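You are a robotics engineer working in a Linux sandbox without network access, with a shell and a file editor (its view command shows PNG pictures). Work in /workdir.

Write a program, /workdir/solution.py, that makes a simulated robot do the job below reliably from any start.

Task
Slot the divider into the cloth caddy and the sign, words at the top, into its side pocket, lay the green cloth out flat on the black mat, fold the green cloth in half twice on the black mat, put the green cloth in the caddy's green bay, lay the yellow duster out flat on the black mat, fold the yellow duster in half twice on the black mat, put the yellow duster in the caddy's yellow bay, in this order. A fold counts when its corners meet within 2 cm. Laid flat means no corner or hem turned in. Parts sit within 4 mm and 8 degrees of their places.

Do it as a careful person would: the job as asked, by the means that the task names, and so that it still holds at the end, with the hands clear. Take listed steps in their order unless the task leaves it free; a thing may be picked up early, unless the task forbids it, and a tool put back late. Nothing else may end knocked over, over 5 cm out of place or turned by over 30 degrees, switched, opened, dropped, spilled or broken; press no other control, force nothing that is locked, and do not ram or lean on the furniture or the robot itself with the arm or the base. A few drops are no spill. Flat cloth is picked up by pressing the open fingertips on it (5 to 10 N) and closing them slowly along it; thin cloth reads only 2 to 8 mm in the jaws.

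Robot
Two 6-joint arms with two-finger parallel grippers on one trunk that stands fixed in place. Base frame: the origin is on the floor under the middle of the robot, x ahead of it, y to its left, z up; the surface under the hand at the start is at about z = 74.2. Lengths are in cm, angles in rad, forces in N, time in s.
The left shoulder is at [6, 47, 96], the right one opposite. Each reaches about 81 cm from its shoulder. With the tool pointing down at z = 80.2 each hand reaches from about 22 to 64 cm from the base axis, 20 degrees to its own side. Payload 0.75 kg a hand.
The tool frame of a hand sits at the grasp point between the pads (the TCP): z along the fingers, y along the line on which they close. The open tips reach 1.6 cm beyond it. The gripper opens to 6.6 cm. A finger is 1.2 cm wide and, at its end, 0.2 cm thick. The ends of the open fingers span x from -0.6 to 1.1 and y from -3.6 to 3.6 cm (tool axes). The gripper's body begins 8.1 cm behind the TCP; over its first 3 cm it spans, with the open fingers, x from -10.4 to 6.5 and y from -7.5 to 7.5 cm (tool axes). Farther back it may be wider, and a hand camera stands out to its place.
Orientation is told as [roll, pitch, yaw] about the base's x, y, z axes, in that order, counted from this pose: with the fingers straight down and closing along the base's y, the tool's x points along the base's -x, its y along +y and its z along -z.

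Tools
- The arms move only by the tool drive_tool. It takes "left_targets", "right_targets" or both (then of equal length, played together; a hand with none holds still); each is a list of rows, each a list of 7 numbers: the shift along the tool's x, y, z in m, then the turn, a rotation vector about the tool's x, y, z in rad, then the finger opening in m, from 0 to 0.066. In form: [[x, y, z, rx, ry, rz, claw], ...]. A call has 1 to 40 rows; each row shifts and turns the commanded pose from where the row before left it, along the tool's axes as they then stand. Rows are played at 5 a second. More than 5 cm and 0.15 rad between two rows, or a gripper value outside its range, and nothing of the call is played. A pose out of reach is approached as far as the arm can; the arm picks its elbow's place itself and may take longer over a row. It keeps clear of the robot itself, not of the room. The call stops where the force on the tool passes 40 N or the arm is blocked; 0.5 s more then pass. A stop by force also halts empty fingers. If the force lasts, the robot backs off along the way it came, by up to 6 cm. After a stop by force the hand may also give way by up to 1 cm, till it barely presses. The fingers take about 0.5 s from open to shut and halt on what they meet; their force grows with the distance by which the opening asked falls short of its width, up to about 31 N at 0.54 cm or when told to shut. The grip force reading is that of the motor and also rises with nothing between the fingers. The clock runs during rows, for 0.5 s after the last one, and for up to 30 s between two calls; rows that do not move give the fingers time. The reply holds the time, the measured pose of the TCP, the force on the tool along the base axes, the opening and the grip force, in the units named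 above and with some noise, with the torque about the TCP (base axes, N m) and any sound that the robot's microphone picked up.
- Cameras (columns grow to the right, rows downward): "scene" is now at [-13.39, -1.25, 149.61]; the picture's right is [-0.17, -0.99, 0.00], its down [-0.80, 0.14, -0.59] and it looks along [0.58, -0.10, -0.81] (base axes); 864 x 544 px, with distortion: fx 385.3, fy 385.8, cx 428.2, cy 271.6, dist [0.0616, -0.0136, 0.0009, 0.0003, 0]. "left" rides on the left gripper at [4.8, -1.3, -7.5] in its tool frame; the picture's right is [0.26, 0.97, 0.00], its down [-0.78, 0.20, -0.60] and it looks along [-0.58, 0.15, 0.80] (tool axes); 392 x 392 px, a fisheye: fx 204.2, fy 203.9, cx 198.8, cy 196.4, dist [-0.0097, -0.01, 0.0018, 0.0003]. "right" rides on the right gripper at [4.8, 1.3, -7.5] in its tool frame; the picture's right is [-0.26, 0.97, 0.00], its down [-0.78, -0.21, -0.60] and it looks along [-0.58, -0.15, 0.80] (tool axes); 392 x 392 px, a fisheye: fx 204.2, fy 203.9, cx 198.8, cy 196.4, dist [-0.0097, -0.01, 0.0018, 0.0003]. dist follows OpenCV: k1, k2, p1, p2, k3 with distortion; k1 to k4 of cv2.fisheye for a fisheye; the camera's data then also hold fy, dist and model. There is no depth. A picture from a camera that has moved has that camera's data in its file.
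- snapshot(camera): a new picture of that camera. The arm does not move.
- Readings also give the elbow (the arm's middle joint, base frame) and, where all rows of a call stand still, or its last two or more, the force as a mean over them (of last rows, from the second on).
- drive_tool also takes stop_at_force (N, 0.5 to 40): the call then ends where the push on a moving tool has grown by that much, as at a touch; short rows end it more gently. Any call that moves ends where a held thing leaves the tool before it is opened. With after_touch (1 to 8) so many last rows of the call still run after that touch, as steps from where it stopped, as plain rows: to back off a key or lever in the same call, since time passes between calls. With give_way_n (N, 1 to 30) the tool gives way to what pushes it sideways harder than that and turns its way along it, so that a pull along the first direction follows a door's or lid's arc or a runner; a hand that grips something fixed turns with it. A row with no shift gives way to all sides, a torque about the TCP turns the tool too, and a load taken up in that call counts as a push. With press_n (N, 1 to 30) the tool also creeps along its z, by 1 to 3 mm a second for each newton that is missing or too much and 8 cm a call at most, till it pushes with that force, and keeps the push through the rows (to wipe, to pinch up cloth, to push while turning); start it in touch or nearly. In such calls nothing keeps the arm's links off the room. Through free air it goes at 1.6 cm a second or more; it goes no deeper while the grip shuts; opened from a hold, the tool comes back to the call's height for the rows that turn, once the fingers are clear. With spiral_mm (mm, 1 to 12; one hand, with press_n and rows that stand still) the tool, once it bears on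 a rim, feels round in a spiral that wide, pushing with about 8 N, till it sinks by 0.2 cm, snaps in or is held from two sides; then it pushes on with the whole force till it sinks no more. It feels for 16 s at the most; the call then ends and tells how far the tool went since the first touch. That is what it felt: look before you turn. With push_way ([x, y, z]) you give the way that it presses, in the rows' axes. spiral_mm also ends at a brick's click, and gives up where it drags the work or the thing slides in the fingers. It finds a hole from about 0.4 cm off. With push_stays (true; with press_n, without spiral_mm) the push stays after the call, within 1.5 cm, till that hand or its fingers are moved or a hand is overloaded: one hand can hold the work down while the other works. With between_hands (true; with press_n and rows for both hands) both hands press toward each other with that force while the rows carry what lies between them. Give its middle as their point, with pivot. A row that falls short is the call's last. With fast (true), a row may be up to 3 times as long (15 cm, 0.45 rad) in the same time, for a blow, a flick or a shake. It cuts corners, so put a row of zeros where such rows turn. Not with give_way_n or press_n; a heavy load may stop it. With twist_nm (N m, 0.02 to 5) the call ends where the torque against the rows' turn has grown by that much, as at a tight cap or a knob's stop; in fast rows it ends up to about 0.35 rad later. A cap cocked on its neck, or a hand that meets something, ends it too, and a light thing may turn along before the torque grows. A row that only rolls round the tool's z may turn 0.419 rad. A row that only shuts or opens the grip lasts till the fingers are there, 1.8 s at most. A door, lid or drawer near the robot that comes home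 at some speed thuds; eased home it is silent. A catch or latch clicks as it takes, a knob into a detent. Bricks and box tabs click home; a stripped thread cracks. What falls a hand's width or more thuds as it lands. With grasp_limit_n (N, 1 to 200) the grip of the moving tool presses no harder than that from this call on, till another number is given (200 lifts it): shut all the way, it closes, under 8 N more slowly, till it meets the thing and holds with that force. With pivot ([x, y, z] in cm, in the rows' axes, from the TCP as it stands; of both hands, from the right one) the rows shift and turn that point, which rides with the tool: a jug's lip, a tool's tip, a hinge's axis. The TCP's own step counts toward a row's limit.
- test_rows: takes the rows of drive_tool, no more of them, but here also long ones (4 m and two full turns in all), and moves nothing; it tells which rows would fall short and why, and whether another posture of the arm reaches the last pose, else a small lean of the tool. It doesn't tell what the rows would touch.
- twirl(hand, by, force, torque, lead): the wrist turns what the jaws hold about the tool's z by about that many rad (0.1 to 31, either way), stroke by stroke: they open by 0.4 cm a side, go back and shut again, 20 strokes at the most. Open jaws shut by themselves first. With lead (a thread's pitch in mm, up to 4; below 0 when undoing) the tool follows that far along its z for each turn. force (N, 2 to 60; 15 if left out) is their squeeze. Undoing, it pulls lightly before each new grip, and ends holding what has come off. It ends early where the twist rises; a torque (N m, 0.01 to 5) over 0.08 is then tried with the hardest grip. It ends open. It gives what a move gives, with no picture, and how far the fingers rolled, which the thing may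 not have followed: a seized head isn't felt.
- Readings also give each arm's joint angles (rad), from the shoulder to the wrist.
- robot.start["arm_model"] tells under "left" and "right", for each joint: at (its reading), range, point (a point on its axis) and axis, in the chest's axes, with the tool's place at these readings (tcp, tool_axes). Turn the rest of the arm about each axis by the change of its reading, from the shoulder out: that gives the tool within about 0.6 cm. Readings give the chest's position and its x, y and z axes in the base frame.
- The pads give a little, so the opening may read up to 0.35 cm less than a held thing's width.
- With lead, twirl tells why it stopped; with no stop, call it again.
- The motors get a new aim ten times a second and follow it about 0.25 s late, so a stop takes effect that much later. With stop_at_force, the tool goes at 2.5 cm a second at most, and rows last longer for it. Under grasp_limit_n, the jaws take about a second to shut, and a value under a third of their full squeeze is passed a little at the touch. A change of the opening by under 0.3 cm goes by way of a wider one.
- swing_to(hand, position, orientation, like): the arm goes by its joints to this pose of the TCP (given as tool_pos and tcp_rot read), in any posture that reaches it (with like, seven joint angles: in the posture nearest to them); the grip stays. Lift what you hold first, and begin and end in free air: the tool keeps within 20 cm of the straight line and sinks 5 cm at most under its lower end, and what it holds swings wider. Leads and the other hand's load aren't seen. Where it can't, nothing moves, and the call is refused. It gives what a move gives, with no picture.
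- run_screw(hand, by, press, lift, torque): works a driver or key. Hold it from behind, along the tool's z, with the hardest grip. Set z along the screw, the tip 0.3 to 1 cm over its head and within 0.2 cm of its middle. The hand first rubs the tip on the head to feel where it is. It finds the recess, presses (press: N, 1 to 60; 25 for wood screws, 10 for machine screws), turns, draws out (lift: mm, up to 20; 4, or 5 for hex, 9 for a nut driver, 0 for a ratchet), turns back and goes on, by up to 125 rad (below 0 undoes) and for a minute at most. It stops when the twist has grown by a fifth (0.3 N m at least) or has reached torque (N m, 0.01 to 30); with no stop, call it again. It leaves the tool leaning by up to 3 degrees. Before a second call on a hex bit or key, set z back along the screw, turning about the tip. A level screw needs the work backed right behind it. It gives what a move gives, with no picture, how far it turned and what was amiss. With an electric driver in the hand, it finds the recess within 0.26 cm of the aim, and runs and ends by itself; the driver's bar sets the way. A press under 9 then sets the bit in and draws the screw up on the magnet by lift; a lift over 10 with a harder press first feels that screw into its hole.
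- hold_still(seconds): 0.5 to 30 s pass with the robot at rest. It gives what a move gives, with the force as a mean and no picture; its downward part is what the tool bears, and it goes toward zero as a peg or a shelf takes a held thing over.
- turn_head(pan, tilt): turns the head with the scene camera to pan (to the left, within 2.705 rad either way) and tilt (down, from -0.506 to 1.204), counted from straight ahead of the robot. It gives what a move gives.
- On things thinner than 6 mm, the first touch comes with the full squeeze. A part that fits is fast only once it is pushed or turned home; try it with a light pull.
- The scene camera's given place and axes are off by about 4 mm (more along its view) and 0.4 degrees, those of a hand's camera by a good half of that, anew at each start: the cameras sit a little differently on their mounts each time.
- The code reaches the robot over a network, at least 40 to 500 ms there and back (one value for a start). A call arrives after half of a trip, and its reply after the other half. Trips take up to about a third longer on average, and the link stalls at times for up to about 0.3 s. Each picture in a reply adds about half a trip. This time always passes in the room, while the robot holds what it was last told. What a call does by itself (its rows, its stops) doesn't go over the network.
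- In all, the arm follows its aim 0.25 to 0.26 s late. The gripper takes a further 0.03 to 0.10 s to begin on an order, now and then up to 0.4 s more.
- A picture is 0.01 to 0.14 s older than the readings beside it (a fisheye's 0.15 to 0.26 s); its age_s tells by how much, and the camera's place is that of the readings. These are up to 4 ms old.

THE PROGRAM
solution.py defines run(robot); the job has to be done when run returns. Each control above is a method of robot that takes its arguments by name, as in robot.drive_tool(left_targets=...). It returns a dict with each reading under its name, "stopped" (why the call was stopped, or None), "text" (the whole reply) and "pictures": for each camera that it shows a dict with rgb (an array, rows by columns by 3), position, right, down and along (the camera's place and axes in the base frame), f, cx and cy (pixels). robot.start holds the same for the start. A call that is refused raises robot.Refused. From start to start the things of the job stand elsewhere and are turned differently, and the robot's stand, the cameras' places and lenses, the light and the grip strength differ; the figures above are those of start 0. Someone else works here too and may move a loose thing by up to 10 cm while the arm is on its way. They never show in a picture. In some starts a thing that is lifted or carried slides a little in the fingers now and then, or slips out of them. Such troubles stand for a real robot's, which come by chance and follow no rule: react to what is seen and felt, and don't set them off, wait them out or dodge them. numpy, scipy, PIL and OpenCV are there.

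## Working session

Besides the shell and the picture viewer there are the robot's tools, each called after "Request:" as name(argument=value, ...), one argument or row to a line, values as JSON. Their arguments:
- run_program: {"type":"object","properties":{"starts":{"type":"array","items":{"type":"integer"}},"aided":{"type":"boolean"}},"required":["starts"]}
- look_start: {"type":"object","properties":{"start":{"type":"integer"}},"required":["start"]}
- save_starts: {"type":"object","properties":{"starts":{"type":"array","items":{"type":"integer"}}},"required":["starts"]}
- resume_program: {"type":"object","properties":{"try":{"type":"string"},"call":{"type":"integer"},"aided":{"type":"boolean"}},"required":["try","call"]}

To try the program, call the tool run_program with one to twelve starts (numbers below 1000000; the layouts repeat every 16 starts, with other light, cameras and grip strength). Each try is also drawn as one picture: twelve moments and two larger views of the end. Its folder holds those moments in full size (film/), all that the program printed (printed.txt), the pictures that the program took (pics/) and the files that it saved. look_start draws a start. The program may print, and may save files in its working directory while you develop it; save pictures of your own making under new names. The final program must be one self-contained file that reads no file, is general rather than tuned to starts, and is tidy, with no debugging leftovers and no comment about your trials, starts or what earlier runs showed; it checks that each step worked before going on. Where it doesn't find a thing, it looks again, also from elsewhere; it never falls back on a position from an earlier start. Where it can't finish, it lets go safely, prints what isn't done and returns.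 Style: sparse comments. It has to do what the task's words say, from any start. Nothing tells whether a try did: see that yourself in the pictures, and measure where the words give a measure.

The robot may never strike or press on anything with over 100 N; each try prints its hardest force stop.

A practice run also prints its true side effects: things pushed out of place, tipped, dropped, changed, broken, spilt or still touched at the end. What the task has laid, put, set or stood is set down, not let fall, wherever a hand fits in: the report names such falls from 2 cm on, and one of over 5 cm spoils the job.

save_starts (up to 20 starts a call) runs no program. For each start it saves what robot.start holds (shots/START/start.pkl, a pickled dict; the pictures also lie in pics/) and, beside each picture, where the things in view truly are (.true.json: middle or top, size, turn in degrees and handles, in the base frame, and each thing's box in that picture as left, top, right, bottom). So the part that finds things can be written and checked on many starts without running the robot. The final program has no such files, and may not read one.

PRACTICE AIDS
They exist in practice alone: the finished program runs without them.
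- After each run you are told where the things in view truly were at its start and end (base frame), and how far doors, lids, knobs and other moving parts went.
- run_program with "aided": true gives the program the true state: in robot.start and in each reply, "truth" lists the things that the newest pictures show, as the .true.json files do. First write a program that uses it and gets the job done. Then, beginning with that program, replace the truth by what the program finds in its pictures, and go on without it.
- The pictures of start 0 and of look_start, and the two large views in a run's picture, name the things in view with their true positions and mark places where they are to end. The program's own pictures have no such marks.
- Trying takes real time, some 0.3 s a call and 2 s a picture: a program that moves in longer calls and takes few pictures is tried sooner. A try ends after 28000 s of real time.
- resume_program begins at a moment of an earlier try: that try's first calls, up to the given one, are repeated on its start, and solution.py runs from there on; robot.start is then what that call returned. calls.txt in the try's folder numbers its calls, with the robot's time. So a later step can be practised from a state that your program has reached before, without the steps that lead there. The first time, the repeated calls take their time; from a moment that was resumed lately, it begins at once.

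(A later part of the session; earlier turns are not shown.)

```bash
cd /workdir; cat dev/x10.py; cat dev/x7.py; python dev/x10.py 086 g | cut -c1-200; python dev/x10.py 086 y | cut -c1-200
```

```text
import json,glob,sys,numpy as np
np.set_printoptions(precision=1,suppress=True,linewidth=220,floatmode='fixed',sign=' ')
col=sys.argv[2]
for d in sorted(sum((glob.glob(f'runs/{r}_start*') for r in sys.argv[1].split(',')),[])):
    try: R=[json.loads(l) for l in open(d+'/rec.jsonl')]
    except: continue
    for i,r in enumerate(R):
        if r['tag']!='nip1' or r['colour']!=col or i+2>=len(R) or R[i+2]['tag']!='f1' or R[i+1]['c'] is None or r['c'] is None: continue
        c=np.array(R[i-1]['c']); l=np.argsort(-c[:,1]); L=l[:2][np.argsort(c[l[:2],0])]; Rr=l[2:][np.argsort(c[l[2:],0])]
        n=np.array(r['c']); t=np.array(r['tips']); f=np.array(R[i+2]['c']); la=np.array(R[i+1]['c']); s=d[-2:]+' %3d'%r['n']
        for k,(a,b) in enumerate((L,Rr)):
            u=(c[b]-c[a])[:2]; u/=np.linalg.norm(u)
            s+=' | w%.2f>%.2f tip-mid %4.1f gath %4.1f %4.1f nipasym %4.1f laid %s f1 %s'%(r['w'][k],R[i+1]['w'][k],(t[k]-(c[a]+c[b])/2)[:2]@u,(n[a]-c[a])[:2]@u,(c[b]-n[b])[:2]@u,np.linalg.norm(n[b]-t[k])-np.linalg.norm(n[a]-t[k]),(la[a]-la[b])[:2],(f[a]-f[b]))
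        print(s)
import json,glob,sys,numpy as np
np.set_printoptions(precision=1,suppress=True,linewidth=220,floatmode='fixed',sign=' ')
col=sys.argv[2]
for d in sorted(sum((glob.glob(f'runs/{r}_start*') for r in sys.argv[1].split(',')),[])):
    try: R=[json.loads(l) for l in open(d+'/rec.jsonl')]
    except: continue
    for i,r in enumerate(R):
        if r['tag']!='touch2' or r['colour']!=col: continue
        S={}
        for q in R[i:]:
            if q['tag'] in S or (q['tag'] in('nip1','touch2') and S): break
            if q['c'] is not None: S[q['tag']]=q
        if 'f2' not in S or 'laid2' not in S: continue
        c=np.array(S['touch2']['c']); left=np.argsort(-c[:,1])[:2]; right=np.argsort(-c[:,1])[2:]
        L=left[np.argsort(c[left,2])]; Rr=right[np.argsort(c[right,2])]
        idx=[L[0],L[1],Rr[0],Rr[1]]   # left-bottom,left-top,right-bottom,right-top
        t=np.array(S['touch2']['tips'])
        f=np.array(S['f2']['c'])[idx]; tl=np.array(S['laid2']['tips'])
        c=c[idx]
        xy=lambda f:max(np.linalg.norm((a-b)[:2]) for a in f for b in f)
        print(d[-2:],r['n'],'in%.1f F%d/%d'%(r['X']['inset'],r['X']['force'],r['X']['farforce']),'w',np.array(S['nip2']['w']).round(2).tolist(),'f1',(c[1]-c[0])[:2],(c[3]-c[2])[:2],'|', *[(q-f.mean(0))[:2] for q in f],'z',f[:,2]-74.2,'XY%.1f'%xy(f))
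86 165 | w0.37>0.35 tip-mid -1.7 gath  0.3  3.6 nipasym  0.2 laid [-0.3  0.2] f1 [-0.6  0.1  0.7] | w0.40>0.39 tip-mid -1.4 gath  0.6  3.3 nipasym  0.1 laid [-0.2  0.4] f1 [-0.2  0.4  0.9]
86 296 | w0.40>0.39 tip-mid -1.2 gath  0.8  3.1 nipasym  0.1 laid [-0.5  0.0] f1 [-0.5  0.0  0.6] | w0.39>0.37 tip-mid -1.2 gath  0.8  3.0 nipasym  0.2 laid [-0.3  0.2] f1 [-0.3  0.2  0.7]
86 445 | w0.39>0.37 tip-mid -1.0 gath  1.0  3.0 nipasym -0.1 laid [-0.4  0.0] f1 [-0.3  0.0  0.5] | w0.39>0.37 tip-mid -1.5 gath  0.9  3.3 nipasym  0.7 laid [-0.5  0.1] f1 [-0.5  0.1  0.4]
88 174 | w0.37>0.37 tip-mid -0.9 gath  0.9  2.8 nipasym -0.1 laid [-0.5 -0.3] f1 [-0.5 -0.3  0.4] | w0.51>0.49 tip-mid -0.7 gath  1.4  2.3 nipasym  0.3 laid [ 0.1 -0.1] f1 [ 0.1 -0.1  0.6]
88 314 | w0.53>0.53 tip-mid -1.2 gath  0.7  3.1 nipasym -0.1 laid [-0.2  0.1] f1 [-0.2  0.1  1.0] | w0.51>0.49 tip-mid -0.9 gath  0.9  2.7 nipasym  0.1 laid [-0.2  0.3] f1 [-0.2  0.3  0.5]
88 444 | w0.36>0.36 tip-mid -0.9 gath  1.0  2.5 nipasym  0.5 laid [ 0.1  0.0] f1 [ 0.1  0.0  1.5] | w0.49>0.32 tip-mid -0.8 gath  1.1  2.5 nipasym  0.1 laid [-0.3  0.4] f1 [-0.5  0.3  1.4]
88 558 | w0.35>0.33 tip-mid -1.2 gath  1.0  3.1 nipasym  0.3 laid [-0.5  0.2] f1 [-0.4  0.2  1.1] | w0.36>0.35 tip-mid -0.6 gath  1.3  2.4 nipasym  0.1 laid [-0.1  0.1] f1 [-0.1  0.0  0.5]
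90 187 | w0.39>0.39 tip-mid -1.0 gath  2.2  1.6 nipasym  2.5 laid [ 1.9 -0.3] f1 [ 2.0 -0.3  0.1] | w0.42>0.39 tip-mid -1.3 gath  1.3  2.0 nipasym  2.0 laid [ 2.3 -0.2] f1 [ 2.2 -0.3  0.4]
90 259 | w0.39>0.39 tip-mid -1.3 gath  2.3  1.7 nipasym  2.9 laid [ 2.8  1.2] f1 [ 2.7  1.2  0.8] | w0.39>0.39 tip-mid -0.5 gath  1.0  2.7 nipasym -0.5 laid [-0.7  1.4] f1 [-0.6  1.4  0.9]
90 348 | w0.42>0.39 tip-mid -0.9 gath  0.8  2.6 nipasym  0.1 laid [ 0.0  0.0] f1 [-0.1  0.0  1.0] | w0.42>0.42 tip-mid -0.8 gath  0.6  2.6 nipasym -0.4 laid [-0.3  0.0] f1 [-0.4  0.0  0.9]
90 512 | w0.42>0.39 tip-mid -1.0 gath  2.3  2.9 nipasym  1.2 laid [ 1.1  0.6] f1 [ 1.0  0.7  0.1] | w0.39>0.39 tip-mid -0.9 gath  0.8  2.8 nipasym -0.3 laid [-0.5  0.8] f1 [-0.5  0.8  0.3]
94 167 | w0.38>0.38 tip-mid -0.5 gath  1.3  2.4 nipasym -0.1 laid [-0.1 -0.2] f1 [-0.1 -0.2  0.6] | w0.38>0.36 tip-mid -1.1 gath  0.8  2.8 nipasym  0.2 laid [-0.2 -0.1] f1 [-0.3 -0.1  1.0]
94 317 | w0.34>0.36 tip-mid -1.4 gath  0.6  3.4 nipasym  0.1 laid [-0.4 -0.3] f1 [-0.3 -0.3  0.5] | w0.49>0.48 tip-mid -0.8 gath  2.4  2.7 nipasym  1.0 laid [ 0.8 -0.2] f1 [ 0.7 -0.2  0.8]
94 458 | w0.40>0.39 tip-mid -0.5 gath  1.4  3.7 nipasym -1.3 laid [-1.1 -1.0] f1 [-1.0 -1.0  0.3] | w0.38>0.34 tip-mid -2.3 gath -0.1  4.5 nipasym  0.2 laid [-0.2 -0.5] f1 [-0.5 -0.4  0.9]
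96 145 | w0.44>0.44 tip-mid -0.4 gath  1.6  1.9 nipasym  0.4 laid [-0.2 -0.2] f1 [-0.2 -0.3  0.6] | w0.37>0.37 tip-mid -0.4 gath  1.0  2.0 nipasym -0.4 laid [-0.3 -0.1] f1 [-0.3 -0.1  0.9]
96 298 | w0.37>0.37 tip-mid -1.0 gath  1.0  2.7 nipasym  0.4 laid [-0.6 -1.3] f1 [-0.6 -1.3  0.8] | w0.37>0.37 tip-mid -1.6 gath  1.3  1.9 nipasym  2.3 laid [ 2.4 -1.4] f1 [ 2.2 -1.4  0.7]
96 452 | w0.44>0.44 tip-mid -0.6 gath  1.6  2.1 nipasym  0.6 laid [ 0.1 -0.1] f1 [ 0.1 -0.2  1.4] | w0.37>0.37 tip-mid -1.1 gath  0.8  2.9 nipasym  0.1 laid [-0.2  0.2] f1 [-0.2  0.2  0.5]
96 631 | w0.37>0.37 tip-mid -1.8 gath  1.0  1.9 nipasym  2.7 laid [ 2.2  0.4] f1 [ 2.1  0.5  0.2] | w0.41>0.41 tip-mid -1.0 gath  2.0  2.6 nipasym  1.4 laid [ 1.6  0.8] f1 [ 1.5  0.8  0.7]
87 157 | w0.21>0.21 tip-mid -0.4 gath  1.1  2.0 nipasym -0.0 laid [ 0.4  0.2] f1 [ 0.4  0.3  0.0] | w0.28>0.28 tip-mid -0.4 gath  1.3  1.8 nipasym  0.2 laid [ 0.7  0.2] f1 [ 0.7  0.2  0.6]
87 322 | w0.21>0.21 tip-mid  0.1 gath  1.6  2.0 nipasym -0.4 laid [ 0.1 -0.4] f1 [ 0.1 -0.4  0.9] | w0.24>0.24 tip-mid -0.5 gath  3.1  2.2 nipasym  1.7 laid [ 1.4 -1.6] f1 [ 1.3 -1.6  0.9]
87 462 | w0.21>0.21 tip-mid -0.8 gath  0.7  3.8 nipasym -1.2 laid [-1.2 -0.3] f1 [-1.0 -0.4 -0.1] | w0.21>0.21 tip-mid -0.0 gath  1.8  1.9 nipasym -0.3 laid [ 0.0 -0.3] f1 [ 0.0 -0.3  0.4]
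89 162 | w0.22>0.22 tip-mid -0.7 gath  1.0  1.7 nipasym  0.8 laid [ 0.1 -0.4] f1 [ 0.1 -0.3  0.3] | w0.29>0.29 tip-mid  0.0 gath  3.1  1.8 nipasym  1.0 laid [ 1.3  0.4] f1 [ 1.2  0.4  0.9]
89 364 | w0.22>0.22 tip-mid -0.5 gath  0.9  2.1 nipasym -0.3 laid [ 0.1 -0.8] f1 [ 0.0 -0.8  0.3] | w0.22>0.22 tip-mid -0.3 gath  1.3  2.4 nipasym -0.5 laid [ 0.0 -0.5] f1 [ 0.0 -0.5  0.7]
89 586 | w0.23>0.23 tip-mid -1.1 gath  0.9  3.5 nipasym -0.8 laid [-0.7  0.1] f1 [-0.7  0.1  0.0] | w0.23>0.23 tip-mid -0.4 gath -0.8  4.3 nipasym -4.3 laid [-2.9  0.0] f1 [-2.9  0.0  0.1]
91 155 | w0.23>0.23 tip-mid -0.4 gath  1.4  2.3 nipasym -0.2 laid [ 0.3  0.9] f1 [ 0.2  0.8  0.4] | w0.23>0.23 tip-mid -0.7 gath -0.5  3.2 nipasym -2.1 laid [-2.8  1.1] f1 [-2.7  1.2  0.3]
91 278 | w0.27>0.25 tip-mid -1.0 gath  1.2  2.6 nipasym  0.5 laid [ 0.9 -0.3] f1 [ 0.9 -0.4  0.2] | w0.27>0.27 tip-mid -0.4 gath -0.1  2.7 nipasym -1.9 laid [-2.7  1.0] f1 [-2.6  1.0  0.0]
91 441 | w0.27>0.27 tip-mid -0.6 gath  0.6  2.2 nipasym -0.6 laid [-0.1  0.6] f1 [-0.1  0.6  0.6] | w0.29>0.29 tip-mid -0.3 gath  0.9  2.6 nipasym -1.1 laid [ 0.3  0.5] f1 [ 0.2  0.5  1.2]
91 533 | w0.21>0.21 tip-mid -0.5 gath  1.0  2.2 nipasym -0.1 laid [-0.2 -1.3] f1 [-0.2 -1.3  0.8] | w0.23>0.23 tip-mid -0.2 gath  3.0  2.0 nipasym  1.3 laid [ 1.0 -1.0] f1 [ 1.0 -1.1 -0.2]
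93 378 | w0.25>0.25 tip-mid  0.7 gath  1.6  1.7 nipasym -1.3 laid [-0.6  1.5] f1 [-0.5  1.5  1.0] | w0.25>0.26 tip-mid -0.7 gath  1.3  2.2 nipasym  0.8 laid [ 0.8  1.1] f1 [ 0.7  1.0  1.0]
97 169 | w0.25>0.25 tip-mid  0.2 gath  1.0  2.6 nipasym -2.2 laid [ 0.2  0.1] f1 [ 0.1  0.1  0.6] | w0.28>0.28 tip-mid -0.6 gath  1.1  2.1 nipasym  0.2 laid [ 0.5  0.8] f1 [ 0.5  0.8  0.4]
97 359 | w0.22>0.22 tip-mid -1.5 gath  0.3  3.5 nipasym -0.2 laid [ 0.3  0.4] f1 [ 0.3  0.4  0.2] | w0.22>0.22 tip-mid -0.8 gath  1.5  2.4 nipasym  0.6 laid [ 0.7  1.4] f1 [ 0.7  1.5  0.3]
97 516 | w0.25>0.25 tip-mid -0.2 gath  1.1  2.0 nipasym -0.6 laid [ 0.2  0.0] f1 [ 0.2  0.0  0.3] | w0.25>0.25 tip-mid  0.2 gath  1.8  1.9 nipasym -0.5 laid [-0.2 -0.4] f1 [-0.2 -0.4  1.3]
99 304 | w0.24>0.24 tip-mid -0.7 gath  1.9  2.2 nipasym  1.4 laid [ 0.6 -0.4] f1 [ 0.5 -0.4  0.6] | w0.24>0.24 tip-mid -0.3 gath  1.3  2.2 nipasym -0.4 laid [ 0.5  0.0] f1 [ 0.5  0.0  0.3]
99 459 | w0.24>0.24 tip-mid -0.2 gath  1.8  1.9 nipasym  0.3 laid [ 0.1  1.0] f1 [ 0.1  1.0  0.3] | w0.21>0.21 tip-mid -0.5 gath  1.1  2.1 nipasym -0.2 laid [ 0.1  1.0] f1 [ 0.1  1.0  0.2]
```

```bash
cd /workdir; for s in 102 104 106 108 110; do echo == $s; grep -h '^M' runs/088_start$s/log.txt | cut -c3-150 | grep -v -E 'cross|leans|bar |short|CYCLE|flat0|f2h|room' ; done
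```

```text
== 102
divider 26 40.3 (array([54.78, -1.51, 76.7 ]), 63, array([0., 0., 1.])) {'centre': [54.7, -0.6, 76.7], 'yaw': -116.0, 'tilt': 0}
divider 56 91.1 (array([ 47.85, -37.02,  76.98]), 90, array([-0.  , -0.03,  1.  ])) {'centre': [48.1, -36.1, 76.9], 'yaw': -90.0, 'tilt': 0}
sign 57 91.1 (array([ 42.05, -19.12,  77.7 ]), 72, array([0., 0., 1.])) {'centre': [42.1, -18.2, 77.7], 'yaw': -108.0, 'tilt': 0}
DROPPED sign
sign 72 118.6 (array([ 45.93, -16.92,  74.8 ]), 118, array([0., 1., 0.])) {'centre': [45.7, -15.9, 74.8], 'yaw': -66.0, 'tilt': 90}
  loose right 4.9 4.9 [-2.05  0.33  1.08]
sign 103 185.3 (array([34.76, -3.99, 77.7 ]), 74, array([0., 0., 1.])) {'centre': [34.8, -3.2, 77.7], 'yaw': 70.0, 'tilt': 0}
sign 108 196.1 (array([34.76, -3.99, 77.7 ]), 74, array([0., 0., 1.])) {'centre': [34.8, -3.2, 77.7], 'yaw': 70.0, 'tilt': 0}
sign 130 239.6 (array([ 48.25, -47.43,  78.  ]), 0, array([-0.  , -0.01,  1.  ])) {'centre': [48.4, -46.5, 77.9], 'yaw': 0.0, 'tilt': 0}
PLATES 239.6
  mishap 213 the cloth is not where it was seen
g f1 260 t510 WORST 1.2 [ 1.  -0.2  0.6] [ 0.4 -0.2  0.7] box [15.3 28.9] at [-16.5   3.2]
g f2 288 t561 XY 3.3 3d 3.6 [-1.4 -0.5  0.2] [-0.1  0.9  0.8] [0.7 2.  1.8] box [15.5 16.2] at [-16.7   6.3]
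  spine 0.81
g stow 309 t596 XY 3.1 3d 4.2 [-0.7  0.2  2.9] [-0.1  1.   3.5] [-0.7 -2.   3.6] box [15.2 15.8] at [-8.4  5.4]
DONE 596.8
  mishap 336 the cloth slipped
g f1 414 t822 WORST 2.6 [ 1.7 -0.3  0.9] [ 2.4 -0.4  0.8] box [16.5 28.5] at [-17.2   3.4]
  AGAIN
  mishap 423 the cloth slipped
g flat1 567 t1162 open 1.00 sides [27.3 27.8 27.7 27.4] z [0.7 0.3 0.3 0.3] box [28.4 28.7] at [-4.1  0.4]
g f1 583 t1195 WORST 2.4 [1.9 0.2 0.2] [2.3 0.4 0.6] box [16.8 29. ] at [-16.5   3.6]
  AGAIN
  mishap 594 the cloth slipped
== 104
divider 26 32.3 (array([52.67, -5.22, 76.7 ]), 86, array([0., 0., 1.])) {'centre': [52.8, -5.1, 76.7], 'yaw': -94.0, 'tilt': 0}
divider 62 80.7 (array([ 47.9 , -31.27,  77.19]), 90, array([-0.  , -0.01,  1.  ])) {'centre': [48.3, -30.8, 76.9], 'yaw': -90.0, 'tilt': 0}
sign 63 80.7 (array([48.35, -0.05, 77.7 ]), 112, array([0., 0., 1.])) {'centre': [48.5, 0.2, 77.7], 'yaw': -69.0, 'tilt': 0}
DROPPED sign
sign 80 107.4 (array([47.44, -4.03, 74.8 ]), -17, array([-0.,  1., -0.])) {'centre': [47.5, -3.9, 74.8], 'yaw': -20.0, 'tilt': 90}
  loose right 4.88 4.88 [2.1  0.22 0.67]
sign 101 143.2 (array([38.46, -2.85, 74.8 ]), -33, array([-0.,  1., -0.])) {'centre': [38.3, -2.6, 74.8], 'yaw': -39.0, 'tilt': 90}
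  loose right 0.0 0.0 [ 2.   -0.12  3.01]
sign 118 166.5 (array([38.47, -2.85, 74.8 ]), -33, array([-0.,  1., -0.])) {'centre': [38.3, -2.6, 74.8], 'yaw': -39.0, 'tilt': 90}
  loose right 4.88 4.88 [2.08 0.17 0.73]
sign 154 234.2 (array([34.64, -1.53, 77.7 ]), 70, array([0., 0., 1.])) {'centre': [34.8, -1.4, 77.7], 'yaw': 70.0, 'tilt': 0}
sign 160 244.7 (array([34.65, -1.54, 77.7 ]), 73, array([0., 0., 1.])) {'centre': [34.8, -1.4, 77.7], 'yaw': 70.0, 'tilt': 0}
sign 166 254.8 (array([34.64, -1.54, 77.7 ]), 70, array([0., 0., 1.])) {'centre': [34.8, -1.4, 77.7], 'yaw': 70.0, 'tilt': 0}
sign 201 303.3 (array([ 48.21, -41.47,  77.87]), 0, array([-0.01, -0.01,  1.  ])) {'centre': [48.4, -41.2, 77.9], 'yaw': 0.0, 'tilt': 0}
PLATES 303.3
g f1 276 t453 WORST 4.8 [ 0.7 -1.5  0.6] [ 4.7 -1.1  0.3] box [16.4 28.9] at [-16.5  -2. ]
  AGAIN
  mishap 458 the cloth slipped
g f1 464 t803 WORST 25.7 [25.5 -1.8  0.5] [-25.6   1.7   0.2] box [27.5 28.1] at [-4.1  1.5]
  AGAIN
g flat1 473 t820 open 0.96 sides [26.9 25.5 27.1 25.6] z [0.3 0.3 1.1 1.6] box [27.7 28.3] at [-4.   1.5]
g f1 498 t868 WORST 2.8 [2.5 0.  1.3] [2.4 0.2 0.7] box [16.3 28.2] at [-17.8  -2.5]
  AGAIN
g f1 586 t1041 WORST 2.4 [-2.3 -0.3  0. ] [2.2 0.4 0.9] box [16.  28.1] at [-17.   -2.2]
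g f2 611 t1081 XY 3.2 3d 3.8 [-0.6  2.2  0. ] [1.  2.5 0.6] [2.3 0.8 2.1] box [15.1 16.3] at [-15.7   3.2]
  spine 0.85
g stow 631 t1109 XY 3.4 3d 4.0 [-1.2  2.   0. ] [0.6 1.9 0.7] [ 1.5 -0.1  2.1] box [15.5 15.7] at [-5.8  6.1]
DONE 1109.3
== 106
divider 26 36.4 (array([ 53.06, -14.32,  76.7 ]), 63, array([0., 0., 1.])) {'centre': [53.1, -14.4, 76.7], 'yaw': -117.0, 'tilt': 0}
DROPPED divider
divider 42 61.0 (array([ 52.58, -15.44,  76.7 ]), 63, array([0., 0., 1.])) {'centre': [52.6, -15.5, 76.7], 'yaw': -117.0, 'tilt': 0}
divider 68 100.6 (array([ 47.95, -35.99,  76.98]), 90, array([ 0.  , -0.03,  1.  ])) {'centre': [48.1, -36.0, 76.9], 'yaw': -90.0, 'tilt': 0}
sign 69 100.6 (array([ 37.33, -13.14,  77.7 ]), 75, array([0., 0., 1.])) {'centre': [37.4, -13.2, 77.7], 'yaw': -107.0, 'tilt': 0}
sign 75 113.0 (array([ 37.33, -13.14,  77.7 ]), 75, array([0., 0., 1.])) {'centre': [37.4, -13.2, 77.7], 'yaw': -107.0, 'tilt': 0}
sign 98 150.3 (array([ 48.  , -46.3 ,  77.91]), 0, array([-0.01, -0.02,  1.  ])) {'centre': [48.1, -46.2, 77.9], 'yaw': -180.0, 'tilt': 0}
PLATES 150.3
g f1 191 t346 WORST 2.2 [ 1.2 -1.   1.1] [ 1.7 -0.6  1.3] box [15.9 28.7] at [-16.7   3. ]
g f2 220 t396 XY 5.5 3d 5.7 [-2.1  0.6  0.4] [-3.1 -0.6  0.6] [-4.2 -3.5  1.6] box [15.6 16.3] at [-15.7   6.2]
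  spine 0.43
  mishap 235 only one half of the cloth was caught
g f2 238 t422 XY 5.5 3d 5.8 [-2.1  0.7  0.4] [-3.2 -0.5  0.6] [-4.3 -3.5  1.6] box [15.5 16.2] at [-15.4   6.9]
  spine 0.43
  mishap 252 only one half of the cloth was caught
g f2 255 t448 XY 5.5 3d 5.8 [-3.4 -0.8  0.4] [-2.2  0.6  0.4] [-4.3 -3.5  1.6] box [15.6 16.1] at [-15.3   7.1]
  spine 0.55
  mishap 269 only one half of the cloth was caught
g f2 272 t473 XY 5.6 3d 5.9 [-3.4 -0.9  0.4] [-2.1  0.5  0.4] [-4.3 -3.6  1.7] box [15.7 16.2] at [-15.    7.5]
  AGAIN
g flat1 328 t613 open 0.98 sides [27.7 25.6 26.  27. ] z [0.3 0.9 0.3 0.3] box [28.  28.4] at [-4.1  0.7]
g f1 351 t657 WORST 3.7 [ 3.2 -1.5  1.1] [-1.9 -0.1  0. ] box [16.2 28.3] at [-16.5   2.9]
g f2 377 t702 XY 5.1 3d 5.1 [0.3 5.1 0.2] [-0.8  4.1  1.4] [0.  2.2 1.9] box [14.9 15.8] at [-15.3   6.6]
  spine 0.82
g stow 396 t732 XY 5.5 3d 5.8 [-0.8  5.4  2.1] [-0.1  1.7  3.5] [-0.6  3.9  4.3] box [14.6 17.3] at [-8.3  4.6]
DONE 732.6
g flat1 470 t894 open 1.00 sides [26.9 26.3 24.9 27.4] z [1.2 0.9 0.3 0.3] box [28.2 28.5] at [-4.7  2.6]
g f1 494 t934 WORST 2.7 [1.3 1.2 0.8] [ 2.6 -0.2  0.6] box [16.7 28.4] at [-16.6   2.8]
  AGAIN
g flat1 584 t1115 open 1.00 sides [26.9 26.3 25.7 27.7] z [0.3 0.3 0.4 0.7] box [28.2 28.6] at [-4.2  2.1]
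g f1 611 t1160 WORST 3.9 [ 3.7 -1.1  0.5] [2.5 0.2 0.9] box [16.1 28.3] at [-18.1   2.6]
  AGAIN
== 108
divider 26 33.3 (array([55.1 , -0.23, 76.7 ]), 85, array([0., 0., 1.])) {'centre': [54.9, -1.1, 76.7], 'yaw': -95.0, 'tilt': 0}
divider 49 69.8 (array([ 48.2 , -35.18,  77.07]), 90, array([-0.  , -0.02,  1.  ])) {'centre': [48.1, -36.1, 76.9], 'yaw': -90.0, 'tilt': 0}
sign 50 69.8 (array([ 53.44, -17.99,  77.7 ]), 62, array([0., 0., 1.])) {'centre': [53.3, -18.8, 77.7], 'yaw': -119.0, 'tilt': 0}
DROPPED sign
sign 67 94.8 (array([ 58.27, -16.23,  74.8 ]), 96, array([0., 1., 0.])) {'centre': [57.9, -17.0, 74.8], 'yaw': -81.0, 'tilt': 90}
  loose right 4.88 4.88 [-2.53  0.24  2.01]
sign 103 157.8 (array([34.84, -3.06, 77.7 ]), 67, array([0., 0., 1.])) {'centre': [34.7, -3.8, 77.7], 'yaw': 69.0, 'tilt': 0}
sign 130 196.3 (array([ 48.24, -45.51,  77.99]), 0, array([-0., -0.,  1.])) {'centre': [48.1, -46.4, 77.9], 'yaw': 0.0, 'tilt': 0}
PLATES 196.3
g f1 202 t344 WORST 2.3 [ 2.  -0.6  0.4] [2.  0.  1.1] box [17.  28.1] at [-17.3   2. ]
  AGAIN
  mishap 212 the cloth slipped
  mishap 261 the cloth slipped
g flat1 291 t527 open 1.00 sides [27.8 27.6 27.3 27.1] z [0.3 1.1 0.9 0.3] box [28.2 28.4] at [-3.7  2.9]
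g f1 314 t568 WORST 2.6 [2.2 1.  0.9] [-0.1  1.3  1. ] box [15.9 28.8] at [-17.3   1.9]
g f2 341 t611 XY 4.2 3d 4.4 [-0.1  3.5  0.2] [-0.7  1.2  0.2] [1.6 3.9 1.2] box [15.8 16.3] at [-16.9   7.6]
  spine 0.84
g stow 361 t639 XY 5.0 3d 5.3 [-0.6  1.2  0.2] [-0.6  2.7  0.8] [3.7 3.4 1.8] box [15.9 16.9] at [-6.   6.1]
DONE 639.7
  mishap 396 the cloth slipped
  mishap 451 the cloth slipped
g f1 534 t996 WORST 2.5 [-2.1 -0.1  0. ] [2.5 0.  0.5] box [16.4 28.3] at [-17.4   1.7]
  AGAIN
g f1 604 t1143 WORST 2.7 [ 2.  -0.3  0.6] [2.5 0.  1. ] box [16.7 28.3] at [-17.6   1.3]
  AGAIN
  mishap 651 the cloth is not where it was seen
== 110
divider 26 35.3 (array([53.96, -1.51, 76.7 ]), 104, array([0., 0., 1.])) {'centre': [54.3, -2.1, 76.7], 'yaw': -76.0, 'tilt': 0}
divider 50 79.4 (array([ 47.86, -35.53,  76.99]), 90, array([-0.01, -0.02,  1.  ])) {'centre': [48.0, -35.9, 76.9], 'yaw': -90.0, 'tilt': 0}
sign 51 79.4 (array([47.2 , -6.12, 77.7 ]), 85, array([0., 0., 1.])) {'centre': [47.5, -6.7, 77.7], 'yaw': -93.0, 'tilt': 0}
DROPPED sign
sign 68 107.4 (array([42.56, -4.61, 74.8 ]), -100, array([-0.,  1., -0.])) {'centre': [42.8, -5.1, 74.8], 'yaw': -99.0, 'tilt': 90}
  loose right 4.89 4.89 [1.97 0.06 1.06]
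sign 105 177.1 (array([34.64, -3.17, 77.7 ]), 74, array([0., 0., 1.])) {'centre': [34.9, -3.7, 77.7], 'yaw': 70.0, 'tilt': 0}
sign 110 186.8 (array([34.63, -3.16, 77.7 ]), 71, array([0., 0., 1.])) {'centre': [34.9, -3.7, 77.7], 'yaw': 70.0, 'tilt': 0}
sign 132 221.1 (array([ 47.91, -45.84,  77.94]), 0, array([-0.01, -0.01,  1.  ])) {'centre': [48.1, -46.3, 77.9], 'yaw': 0.0, 'tilt': 0}
PLATES 221.1
g f1 203 t360 WORST 2.5 [2.4 0.2 0.5] [1.4 0.5 1.4] box [15.7 28.1] at [-17.1   1.9]
g f2 231 t412 XY 4.4 3d 4.9 [-0.6  2.   0.4] [0.2 0.3 1.1] [-0.4 -2.4  2.5] box [15.2 16.7] at [-16.1   5.5]
  spine 0.63
g stow 251 t441 XY 16.4 3d 16.4 [1.2 1.1 0. ] [-9.3 -9.3  0.6] [ -9.1 -11.6   1.1] box [17.2 21.5] at [-3.8  9.1]
DONE 441.9
g f1 356 t648 WORST 2.7 [2.5 0.3 1. ] [1.8 0.8 1.2] box [16.5 28.1] at [-17.2   1.9]
  AGAIN
g f1 512 t985 WORST 2.6 [2.1 0.  0.4] [2.5 0.6 0.6] box [16.4 28. ] at [-17.2   2. ]
  AGAIN
g f1 599 t1167 WORST 2.7 [ 2.5 -0.1  1.1] [ 2.2 -0.1  0.7] box [16.6 28. ] at [-17.1   2.1]
  AGAIN
```

```bash
cd /workdir; ls runs | cut -d_ -f1 | sort -u | tail -20 | tr '\n' ' '; echo; python dev/x7.py 084,085,086,087 g | cut -c1-200; echo; python dev/x7.py 084,085,086,087 y | cut -c1-200
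```

```text
069 070 071 072 073 074 075 076 077 078 079 080 081 082 083 084 085 086 087 088 
Traceback (most recent call last):
  File "/workdir/dev/x7.py", line 21, in <module>
    print(d[-2:],r['n'],'in%.1f F%d/%d'%(r['X']['inset'],r['X']['force'],r['X']['farforce']),'w',np.array(S['nip2']['w']).round(2).tolist(),'f1',(c[1]-c[0])[:2],(c[3]-c[2])[:2],'|', *[(q-f.mean(0))[:2] for q in f],'z',f[:,2]-74.2,'XY%.1f'%xy(f))
                                         ~^^^^^
KeyError: 'X'
Traceback (most recent call last):
  File "/workdir/dev/x7.py", line 21, in <module>
    print(d[-2:],r['n'],'in%.1f F%d/%d'%(r['X']['inset'],r['X']['force'],r['X']['farforce']),'w',np.array(S['nip2']['w']).round(2).tolist(),'f1',(c[1]-c[0])[:2],(c[3]-c[2])[:2],'|', *[(q-f.mean(0))[:2] for q in f],'z',f[:,2]-74.2,'XY%.1f'%xy(f))
                                         ~^^^^^
KeyError: 'X'
```

```bash
cd /workdir; cat src/g_hands.py
```

```text
BITE = 2.7
PINCH_OPENING = 4.5
HOVER = 5.0
LEANS = (0.1, 0.0, 0.2, -0.1, 0.3, -0.2, 0.4, -0.3, 0.5, -0.4, 0.6, -0.5)
DECK, DECK_SIZE = Pose([0, 0, 60]), (31, 80, 62)
HAND_BLOCKS = (((0, 0, -0.7), (2.4, 8, 4.6)), ((0, 0, -5.5), (4, 12.9, 5.2)), ((0, 0, -9.8), (7, 15, 3.4)),
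               ((-6.8, 0, -11), (7.6, 6, 5.9)), ((5, 0, -7.7), (3, 5.4, 2.6)), ((0, 0, -17), (6, 7, 12)))


class Mishap(Exception):
    """The cloth slipped, or was not where it had been seen."""


class Pinch:
    """A place for the open fingertips; the hand's picture is checked within radius of point."""

    def __init__(self, arm, pose, point, radius, along=None, cost=0.0):
        self.arm, self.pose, self.point, self.radius, self.along, self.cost = arm, pose, point, radius, along, cost
        self.outer, self.offset, self.bite = 0.0, 0.0, BITE


def gap(*hands):
    """Clearance between two hands, each given as its arm and pose."""
    return min(box_distance(pose @ arm.body(pose.grip), other @ Pose(centre), size)
               for (arm, pose), (_, other) in (hands, hands[::-1]) for centre, size in HAND_BLOCKS)


def cant_towards(direction, facing, cant):
    return cant * np.sign(direction @ left_of(heading(facing)))


class Hands:
    """Seeing, pinching, carrying and letting go of cloth."""

    def __init__(self, world):
        self.world, self.rig = world, world.rig
        self.held, self.missed = {}, []

    def seen(self, view, colour, plan, z):
        return sample(cloth_share(view, colour), view.project(at(plan.xy, z)), np.nan)

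    def outline(self, colour, height=0.15):
        """The cloth as the head sees it, or None."""
        world, plan = self.world, self.world.plan
        view = world.overview()
        world.track_caddy(view)
        label = plan.fill(rectangle(world.bay(colour), LABEL_SIZE, 0.8))
        mask = (self.seen(view, colour, plan, SURFACE + height) > 0.45) & ~label
        for blob in blobs(morph(mask, cv2.MORPH_CLOSE, 1), 700):
            if world.table[blob].mean() > 0.4:
                return Outline(plan, ndi.binary_fill_holes(blob), SURFACE + height)
        return None

    def look(self, colour, height=0.15):
        self.stand_by()
        outline = self.outline(colour, height)
        if outline is None and not self.held:
            self.rig.park()
            for pan, tilt in ((0.0, 0.0), (0.45, 0.0), (-0.45, 0.0), (0.0, 0.25)):
                self.world.glance(pan, tilt)
                outline = outline or self.outline(colour, height)
            self.world.glance(0.0, 0.0)
        DBG_look(self, colour, outline)
        if outline is None:
            raise Mishap("the cloth is not in sight")
        return outline

    def room(self, arm, pose):
        """Clearance of a hand from the caddy, what stands in it, the wall and the robot."""
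        world, points = self.world, pose @ arm.body(pose.grip)
        plates = [plate.distance(points, world.caddy @ plate.seat) for plate in world.fitted]
        return min(plates + [world.caddy_gap(points), world.mat.pos[0] + 30 - points[:, 0].max(), box_distance(points, DECK, DECK_SIZE)])

    def fitting(self, arm, tip, yaw, opening, cant=0.0, leans=LEANS):
        """Poses with the open fingertips at tip that the arm reaches and has room for."""
        other, fingers = self.rig.other(arm), tip + np.outer(np.linspace(-0.5, 0.5, 7) * opening, at(left_of(heading(yaw)), 0.0))
        if self.world.caddy_gap(fingers) < 0.8:
            return
        for lean in leans:
            pose = tips_at(tip, hand_axes(yaw, lean, cant), opening)
            if arm.reaches(pose.raised(-0.7), pose, slack=X.slack) and arm.reaches(pose.raised(HOVER + 1), slack=X.slack - 0.4) and self.room(arm, pose) > 0.8:
                if other not in self.held or gap((arm, pose), (other, other.goal.opened(0.0))) > 3.0:
                    yield abs(lean - 0.05) + 0.1 * abs(arm.roll(pose)), pose

    def edge_pinches(self, arm, outline, corner, ahead, offsets=(1.5, 2.2, 3.0, 4.0, 5.0)):
        """Ways of pinching an edge beside a corner with one fingertip on the cloth, the best first."""
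        along = corner.ahead if ahead else corner.behind
        found = []
        for skew in (0, 0.2, -0.2, 0.4, -0.4):
            across = heading(angle_of(along) + skew + (np.pi / 2 if ahead else -np.pi / 2))
            for offset in offsets:
                rim = outline.rim(corner.xy + offset * along, across)
                if rim is not None and outline.inside(rim + BITE * across) > 1.0:
                    break
            else:
                continue
            tip = at(rim + (BITE - PINCH_OPENING / 2) * across, SURFACE)
            if box_distance(tip[None], self.world.caddy, TRAY_SIZE) < 0 or tip[0] < self.world.edge + 2:
                continue
            extra = 2 * abs(skew) + 0.3 * abs(offset - offsets[0]) + sum(norm(rim - spot) < 3 for spot in self.missed)
            for flip in (0, np.pi):
                for cost, pose in islice(self.fitting(arm, tip, angle_of(along) + skew + flip, PINCH_OPENING), 4):
                    pinch = Pinch(arm, pose, rim, 5.5, heading(angle_of(along) + skew), cost + extra + 0.1 * flip)
                    pinch.outer, pinch.offset = -np.sign(across @ pose.axes[:2, 1]), offset
                    found.append(pinch)
        return sorted(found, key=lambda p: p.cost)

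    def ridge_pinches(self, arm, tip, along, radius, opening=4.0, leans=LEANS, flips=(0, np.pi), cant=0.0):
        """Ways of raising a ridge that runs through tip, with both fingertips on the cloth, the best first."""
        found = [Pinch(arm, pose, tip[:2], radius, along, cost + 0.1 * flip) for flip in flips
                 for cost, pose in islice(self.fitting(arm, tip, angle_of(along) + flip, opening, cant * np.cos(flip), leans), 5)]
        return sorted(found, key=lambda p: p.cost)

    @staticmethod
    def together(first, second, least=3.5):
        pairs = sorted(product(first[:12], second[:12]), key=lambda p: p[0].cost + p[1].cost)
        return next((list(pair) for pair in pairs if gap(*((p.arm, p.pose) for p in pair)) > least), None)

    def hover(self, poses, height=SURFACE + 12):
        """Brings hands to poses by a way above the things on the table."""
        paths = {}
        for arm, pose in poses.items():
            here = arm.goal
            far = norm((here.pos - pose.pos)[:2]) > 3 or abs(wrap(here.facing - pose.facing)) > 0.5
            away = here.raised(far * max(height - here.tip[2], 0), arm.aim.grip)
            above = (pose.raised(far * max(z - pose.tip[2], 0)) for z in height - np.arange(8))
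            paths[arm] = [away if arm.reaches(away) else arm.reaching(away.tip, away.facing, grip=away.grip),
                          next(filter(arm.reaches, above), pose), pose]
        self.carry(paths, 24, rest=1)

    def locate(self, pinch, outline, colour, follow):
        """How far the hand is to move by its own picture; unless it is to follow the cloth, that is only checked."""
        arm, point = pinch.arm, pinch.point
        view = self.world.close_up(arm, learn=False)
        own = view.tool.twist_to(arm.pose) * [1, 1, 0, 0, 0, 1]
        if not pinch.radius:
            return own
        other = self.rig.other(arm)
        body = other.pose @ other.body(other.width)
        body = body[(body - view.pos) @ view.axes[:, 2] > 1]
        if len(body) > 2:
            cv2.fillConvexPoly(view.classes, cv2.convexHull(view.project(body).astype(np.int32)), 0)
        patch = Plan(point - pinch.radius, point + pinch.radius, 0.2 + pinch.radius / 100)
        share = self.seen(view, colour, patch, outline.z)
        known = np.isfinite(share) & (np.linalg.norm(patch.xy - point, axis=-1) < pinch.radius)
        known &= np.abs(outline.inside(patch.xy)) < (5.5 if pinch.radius < 6 else 2.0)
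        if known.sum() < 200:
            return own
        shift = np.zeros(2)
        for step, count in ((0.3, 8), (0.06, 4)):
            shifts = shift + step * np.array(list(product(range(-count, count + 1), repeat=2)))
            expected = np.clip(0.5 + 3 * outline.inside(patch.xy[known] - shifts[:, None]), 0, 1)
            misfit = np.abs(expected - share[known]).mean(1) + 0.008 * (shifts ** 2).sum(1)
            shift = shifts[misfit.argmin()]
        P('   locate', arm.name, shift, own[:2], view.fitted, round(misfit.min(), 3), known.sum()); DBG_aim(view, point, outline, shift)
        if misfit.min() > 0.25 - 0.05 * follow or norm(shift) > (2.6 if follow and misfit.min() < 0.12 else 1.8):
            self.missed.append(point)
            raise Mishap("the cloth is not where it was seen")
        return own + np.r_[shift, 0, 0, 0, 0] * follow

    def reach_for(self, pinches, outline, colour, exact):
        """Brings the open fingertips onto the cloth."""
        self.hover({p.arm: p.pose.raised(HOVER) for p in pinches})
        for p in pinches:
            p.pose = p.pose.twisted(self.locate(p, outline, colour, not exact))
        self.carry({p.arm: p.pose.raised(1.5) for p in pinches}, 10, rest=1)
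        self.rig.settle(*(p.arm for p in pinches), within=0.2, angle=0.012 if exact else 0.025, rounds=2 + exact, weights=(1, 1, 0.4))
        self.carry({p.arm: p.pose.raised(-0.3) for p in pinches}, 4)
        for _ in range(3 * exact):
            misses = {p: at(p.pose.tip - p.arm.pose.tip, 0.0) for p in pinches}
            P('   touch', [np.r_[miss @ p.pose.axes[:, 1], norm(miss)] for p, miss in misses.items()])
            off = [p for p, miss in misses.items() if abs(miss @ p.pose.axes[:, 1]) > 0.08 or norm(miss) > 0.5]
            if not off:
                break
            self.carry({p.arm: p.pose.raised(1.5) for p in off}, 8)
            for p in off:
                p.arm.trim[:3] += 0.8 * misses[p]
            self.carry({p.arm: [p.pose.raised(1.5), p.pose.raised(-0.3)] for p in off}, 4)

    def rub(self, arms, openings, force, shifts=None):
        """Presses the fingertips down while they open or close."""
        forces = dict(zip(arms, np.broadcast_to(force, len(arms))))
        touch = {arm: arm.aim.raised(arm.read.pos[2] - arm.aim.pos[2]) for arm in arms}
        stopped = self.rig.play({arm: [Pose(p.pos, p.axes, p.grip, (forces[arm] + 2) * k) for k in (0.4, 0.7, 1, 1)] for arm, p in touch.items()},
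                                grasp_limit_n=200)
        rows = {}
        for arm, p in touch.items():
            push, way = forces[arm] + 2 + np.clip(forces[arm] - arm.force[2], -5, 5), np.zeros(3) if shifts is None else shifts[arm]
            # the slight sway keeps the rows at their pace
            rows[arm] = [Pose(p.pos + p.axes[:, 0] * 0.012 * (k % 2) + way * (grip - openings[0]), p.axes, grip, push) for k, grip in enumerate(openings)]
        return stopped or self.rig.play(rows)

    def nip(self, pinches, force, shifts=None):
        """Closes the fingertips along the cloth, going on if it springs free on the way."""
        arms, opening = [p.arm for p in pinches], pinches[0].pose.grip
        for _ in range(6):
            stopped = self.rub(arms, np.r_[np.linspace(opening, 0, int(2 * opening) + 2), 0, 0], force, shifts)
            opening = min(arm.width for arm in arms)
            if "left the tool" not in (stopped or "") or opening < 0.1:
                break
        return stopped

    def take(self, pinches, outline, colour, force=11.0, exact=False):
        self.reach_for(pinches, outline, colour, exact)
        self.grasped(pinches, self.nip(pinches, force))

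    def grasped(self, pinches, stopped):
        for p in pinches:
            P('   pinched', p.arm.name, p.arm.width, 'at', p.point, p.arm.pose.tip - p.pose.tip, p.arm.force, ROBOT[0].time)
            self.held[p.arm] = p
        self.missed += [p.point for p in pinches]
        self.check(stopped)
        self.carry({p.arm: p.arm.pose.raised(2.5, 0.0) for p in pinches}, 8)
        self.missed = []

    def check(self, stopped):
        lost = [arm for arm in self.held if arm.width < 0.05 or "left the tool" in (stopped or "") and f"({arm.name} hand)" in stopped]
        for arm in lost:
            del self.held[arm]
        if lost or stopped:
            raise Mishap("the cloth slipped" if lost else stopped)

    def carry(self, paths, speed, **options):
        self.check(self.rig.move(paths, speed, **options))

    def insist(self, paths, speed, **options):
        """A motion that is taken up again after a stop."""
        for _ in range(3):
            if not self.rig.move(paths, speed, **options):
                break

    def let_go(self, *arms):
        """Sets pinched edges down: the inner fingertip stays while the outer one strokes the hem out."""
        if not arms:
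            return
        self.rig.move({arm: arm.goal.raised(SURFACE + 0.1 + 0.3 * arm.width - arm.goal.tip[2]) for arm in arms}, 8, stop_at_force=18)
        paths = {}
        for arm in arms:
            here, pinch = arm.goal, self.held.pop(arm)
            opening = pinch.bite + 0.8
            opened = here.shifted((unit(at(here.axes[:, 1], 0.0)) * pinch.outer + UP * abs(here.axes[2, 1])) * opening / 2, opening)
            paths[arm] = [opened, opened.raised(2.5), opened.raised(5.0, 6.0)]
        self.insist(paths, 10, grip_speed=4.5)

    def stroke(self, pinches, outline, colour):
        """Smooths corners: the inner fingertip holds the cloth while the outer one slides out over the corner."""
        arms = [p.arm for p in pinches]
        self.reach_for(pinches, outline, colour, False)
        self.rub(arms, np.r_[0.6, 0.6, np.linspace(0.6, 6.2, 9), 6.2], X.iron, {p.arm: p.pose.axes[:, 1] * np.sign(p.pose.axes[:2, 1] @ p.along) / 2 for p in pinches})
        self.insist({arm: arm.goal.raised(4.0) for arm in arms}, 10)

    def lift_free(self):
        paths = {arm: [arm.goal.raised(0.5, max(arm.aim.grip, 3.0)), arm.goal.raised(max(SURFACE + 8 - arm.goal.tip[2], 0.5), PINCH_OPENING)]
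                 for arm in self.rig.arms if arm not in self.held}
        if paths:
            self.insist(paths, 10)

    def recover(self):
        """Sets down on the mat whatever is still held."""
        mat = self.world.mat.pos
        self.lift_free()
        for attempt in range(2):
            try:
                self.stand_by()
                paths = {}
                for arm in self.held:
                    here, end = arm.goal, mat[:2] + (4, arm.side * (12 if len(self.held) > 1 else 3))
                    if here.tip[2] > SURFACE + 3.5 or box_distance(here.tip[None], self.world.mat, (*MAT_SIZE, 9)) > 0:
                        paths[arm] = [arm.reaching(at(xy, z), here.facing, 0.1, grip=0.0) for xy, z in
                                      ((here.tip, max(here.tip[2], SURFACE + 18)), (end - (12, 0), SURFACE + 22), (end, SURFACE + 2))]
                if paths:
                    self.carry(paths, 15)
                break
            except Mishap:
                continue
        self.let_go(*self.held)

    def stand_by(self):
        """Takes the free hands out of the head's view of the mat."""
        poses = {}
        for arm in self.rig.arms:
            pose = tips_at(np.array([self.world.mat.pos[0] - 11, arm.side * 36, SURFACE + 19]), hand_axes(-arm.side * 1.0), PINCH_OPENING)
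            if arm not in self.held and norm(arm.goal.pos - pose.pos) > 3:
                poses[arm] = pose
        if poses:
            self.hover(poses)

    def pair(self, middle, span, facings, angle=np.pi / 2, cant=0.0):
        """Poses of both hands holding a line; cant turns the fingers towards the robot."""
        reach, poses = at(heading(angle), 0.0) * span / 2, []
        for arm, facing in zip(self.rig.arms, facings):
            lean = (0.15 + max(24 - span, 0) * 0.045) * np.cos(facing - angle - (arm.side + 1) * np.pi / 2)
            poses.append(arm.reaching(middle + arm.side * reach, facing, lean, cant_towards(-heading(0.0), facing, cant), 0.0, 1.3))
        return poses

    def both(self, pairs, speed, **options):
        self.carry(dict(zip(self.rig.arms, zip(*pairs))), speed, **options)

    def span(self):
        return norm(self.rig.left.pose.tip - self.rig.right.pose.tip)

    def hang(self, middle, span):
        """Lifts what both hands hold and brings it across in front of the robot; gives the hands' headings."""
        arms = self.rig.arms
        a, b = (arm.goal.tip for arm in arms)
        start, angle = (a + b) / 2, angle_of(a - b)
        facings, turns = np.array([arm.goal.facing for arm in arms]), np.zeros(2)
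        for k, arm in enumerate(arms):
            # each hand turns its part of the cloth towards the other hand, the way that its last joint allows
            end = wrap(facings[k] - arm.side * np.pi / 2 - angle_of(self.held[arm].along) - arm.bearing(middle))
            turns[k] = end - wrap(facings[k] - arm.bearing(arm.goal.pos)) + arm.bearing(middle) - arm.bearing(arm.goal.pos)
        self.both([self.pair(at(start + (middle - start) * share, start[2] + (middle[2] - start[2]) * rise), span,
                             facings + turns * share, angle + wrap(np.pi / 2 - angle) * share)
                   for share, rise in ((0.05, 0.3), (0.2, 0.6), (0.5, 0.85), (0.8, 0.97), (1, 1))], 18, rest=1)
        return facings + turns

    def over_edge(self, length, end, height):
        """Way (x, z, share of the cant) that draws a hanging cloth over the table's edge, which combs it straight."""
        edge, low = self.world.edge, max(0.45 * length, 6.5)
        return [(x, SURFACE + z, cant) for x, z, cant in (
            (edge - 3.5, length + 3, 0.5), (edge - 3.5, low, 1), (edge + 4, 0.6 * low, 1), (end - 4, height + 1, 1), (end, height, 1))]
```

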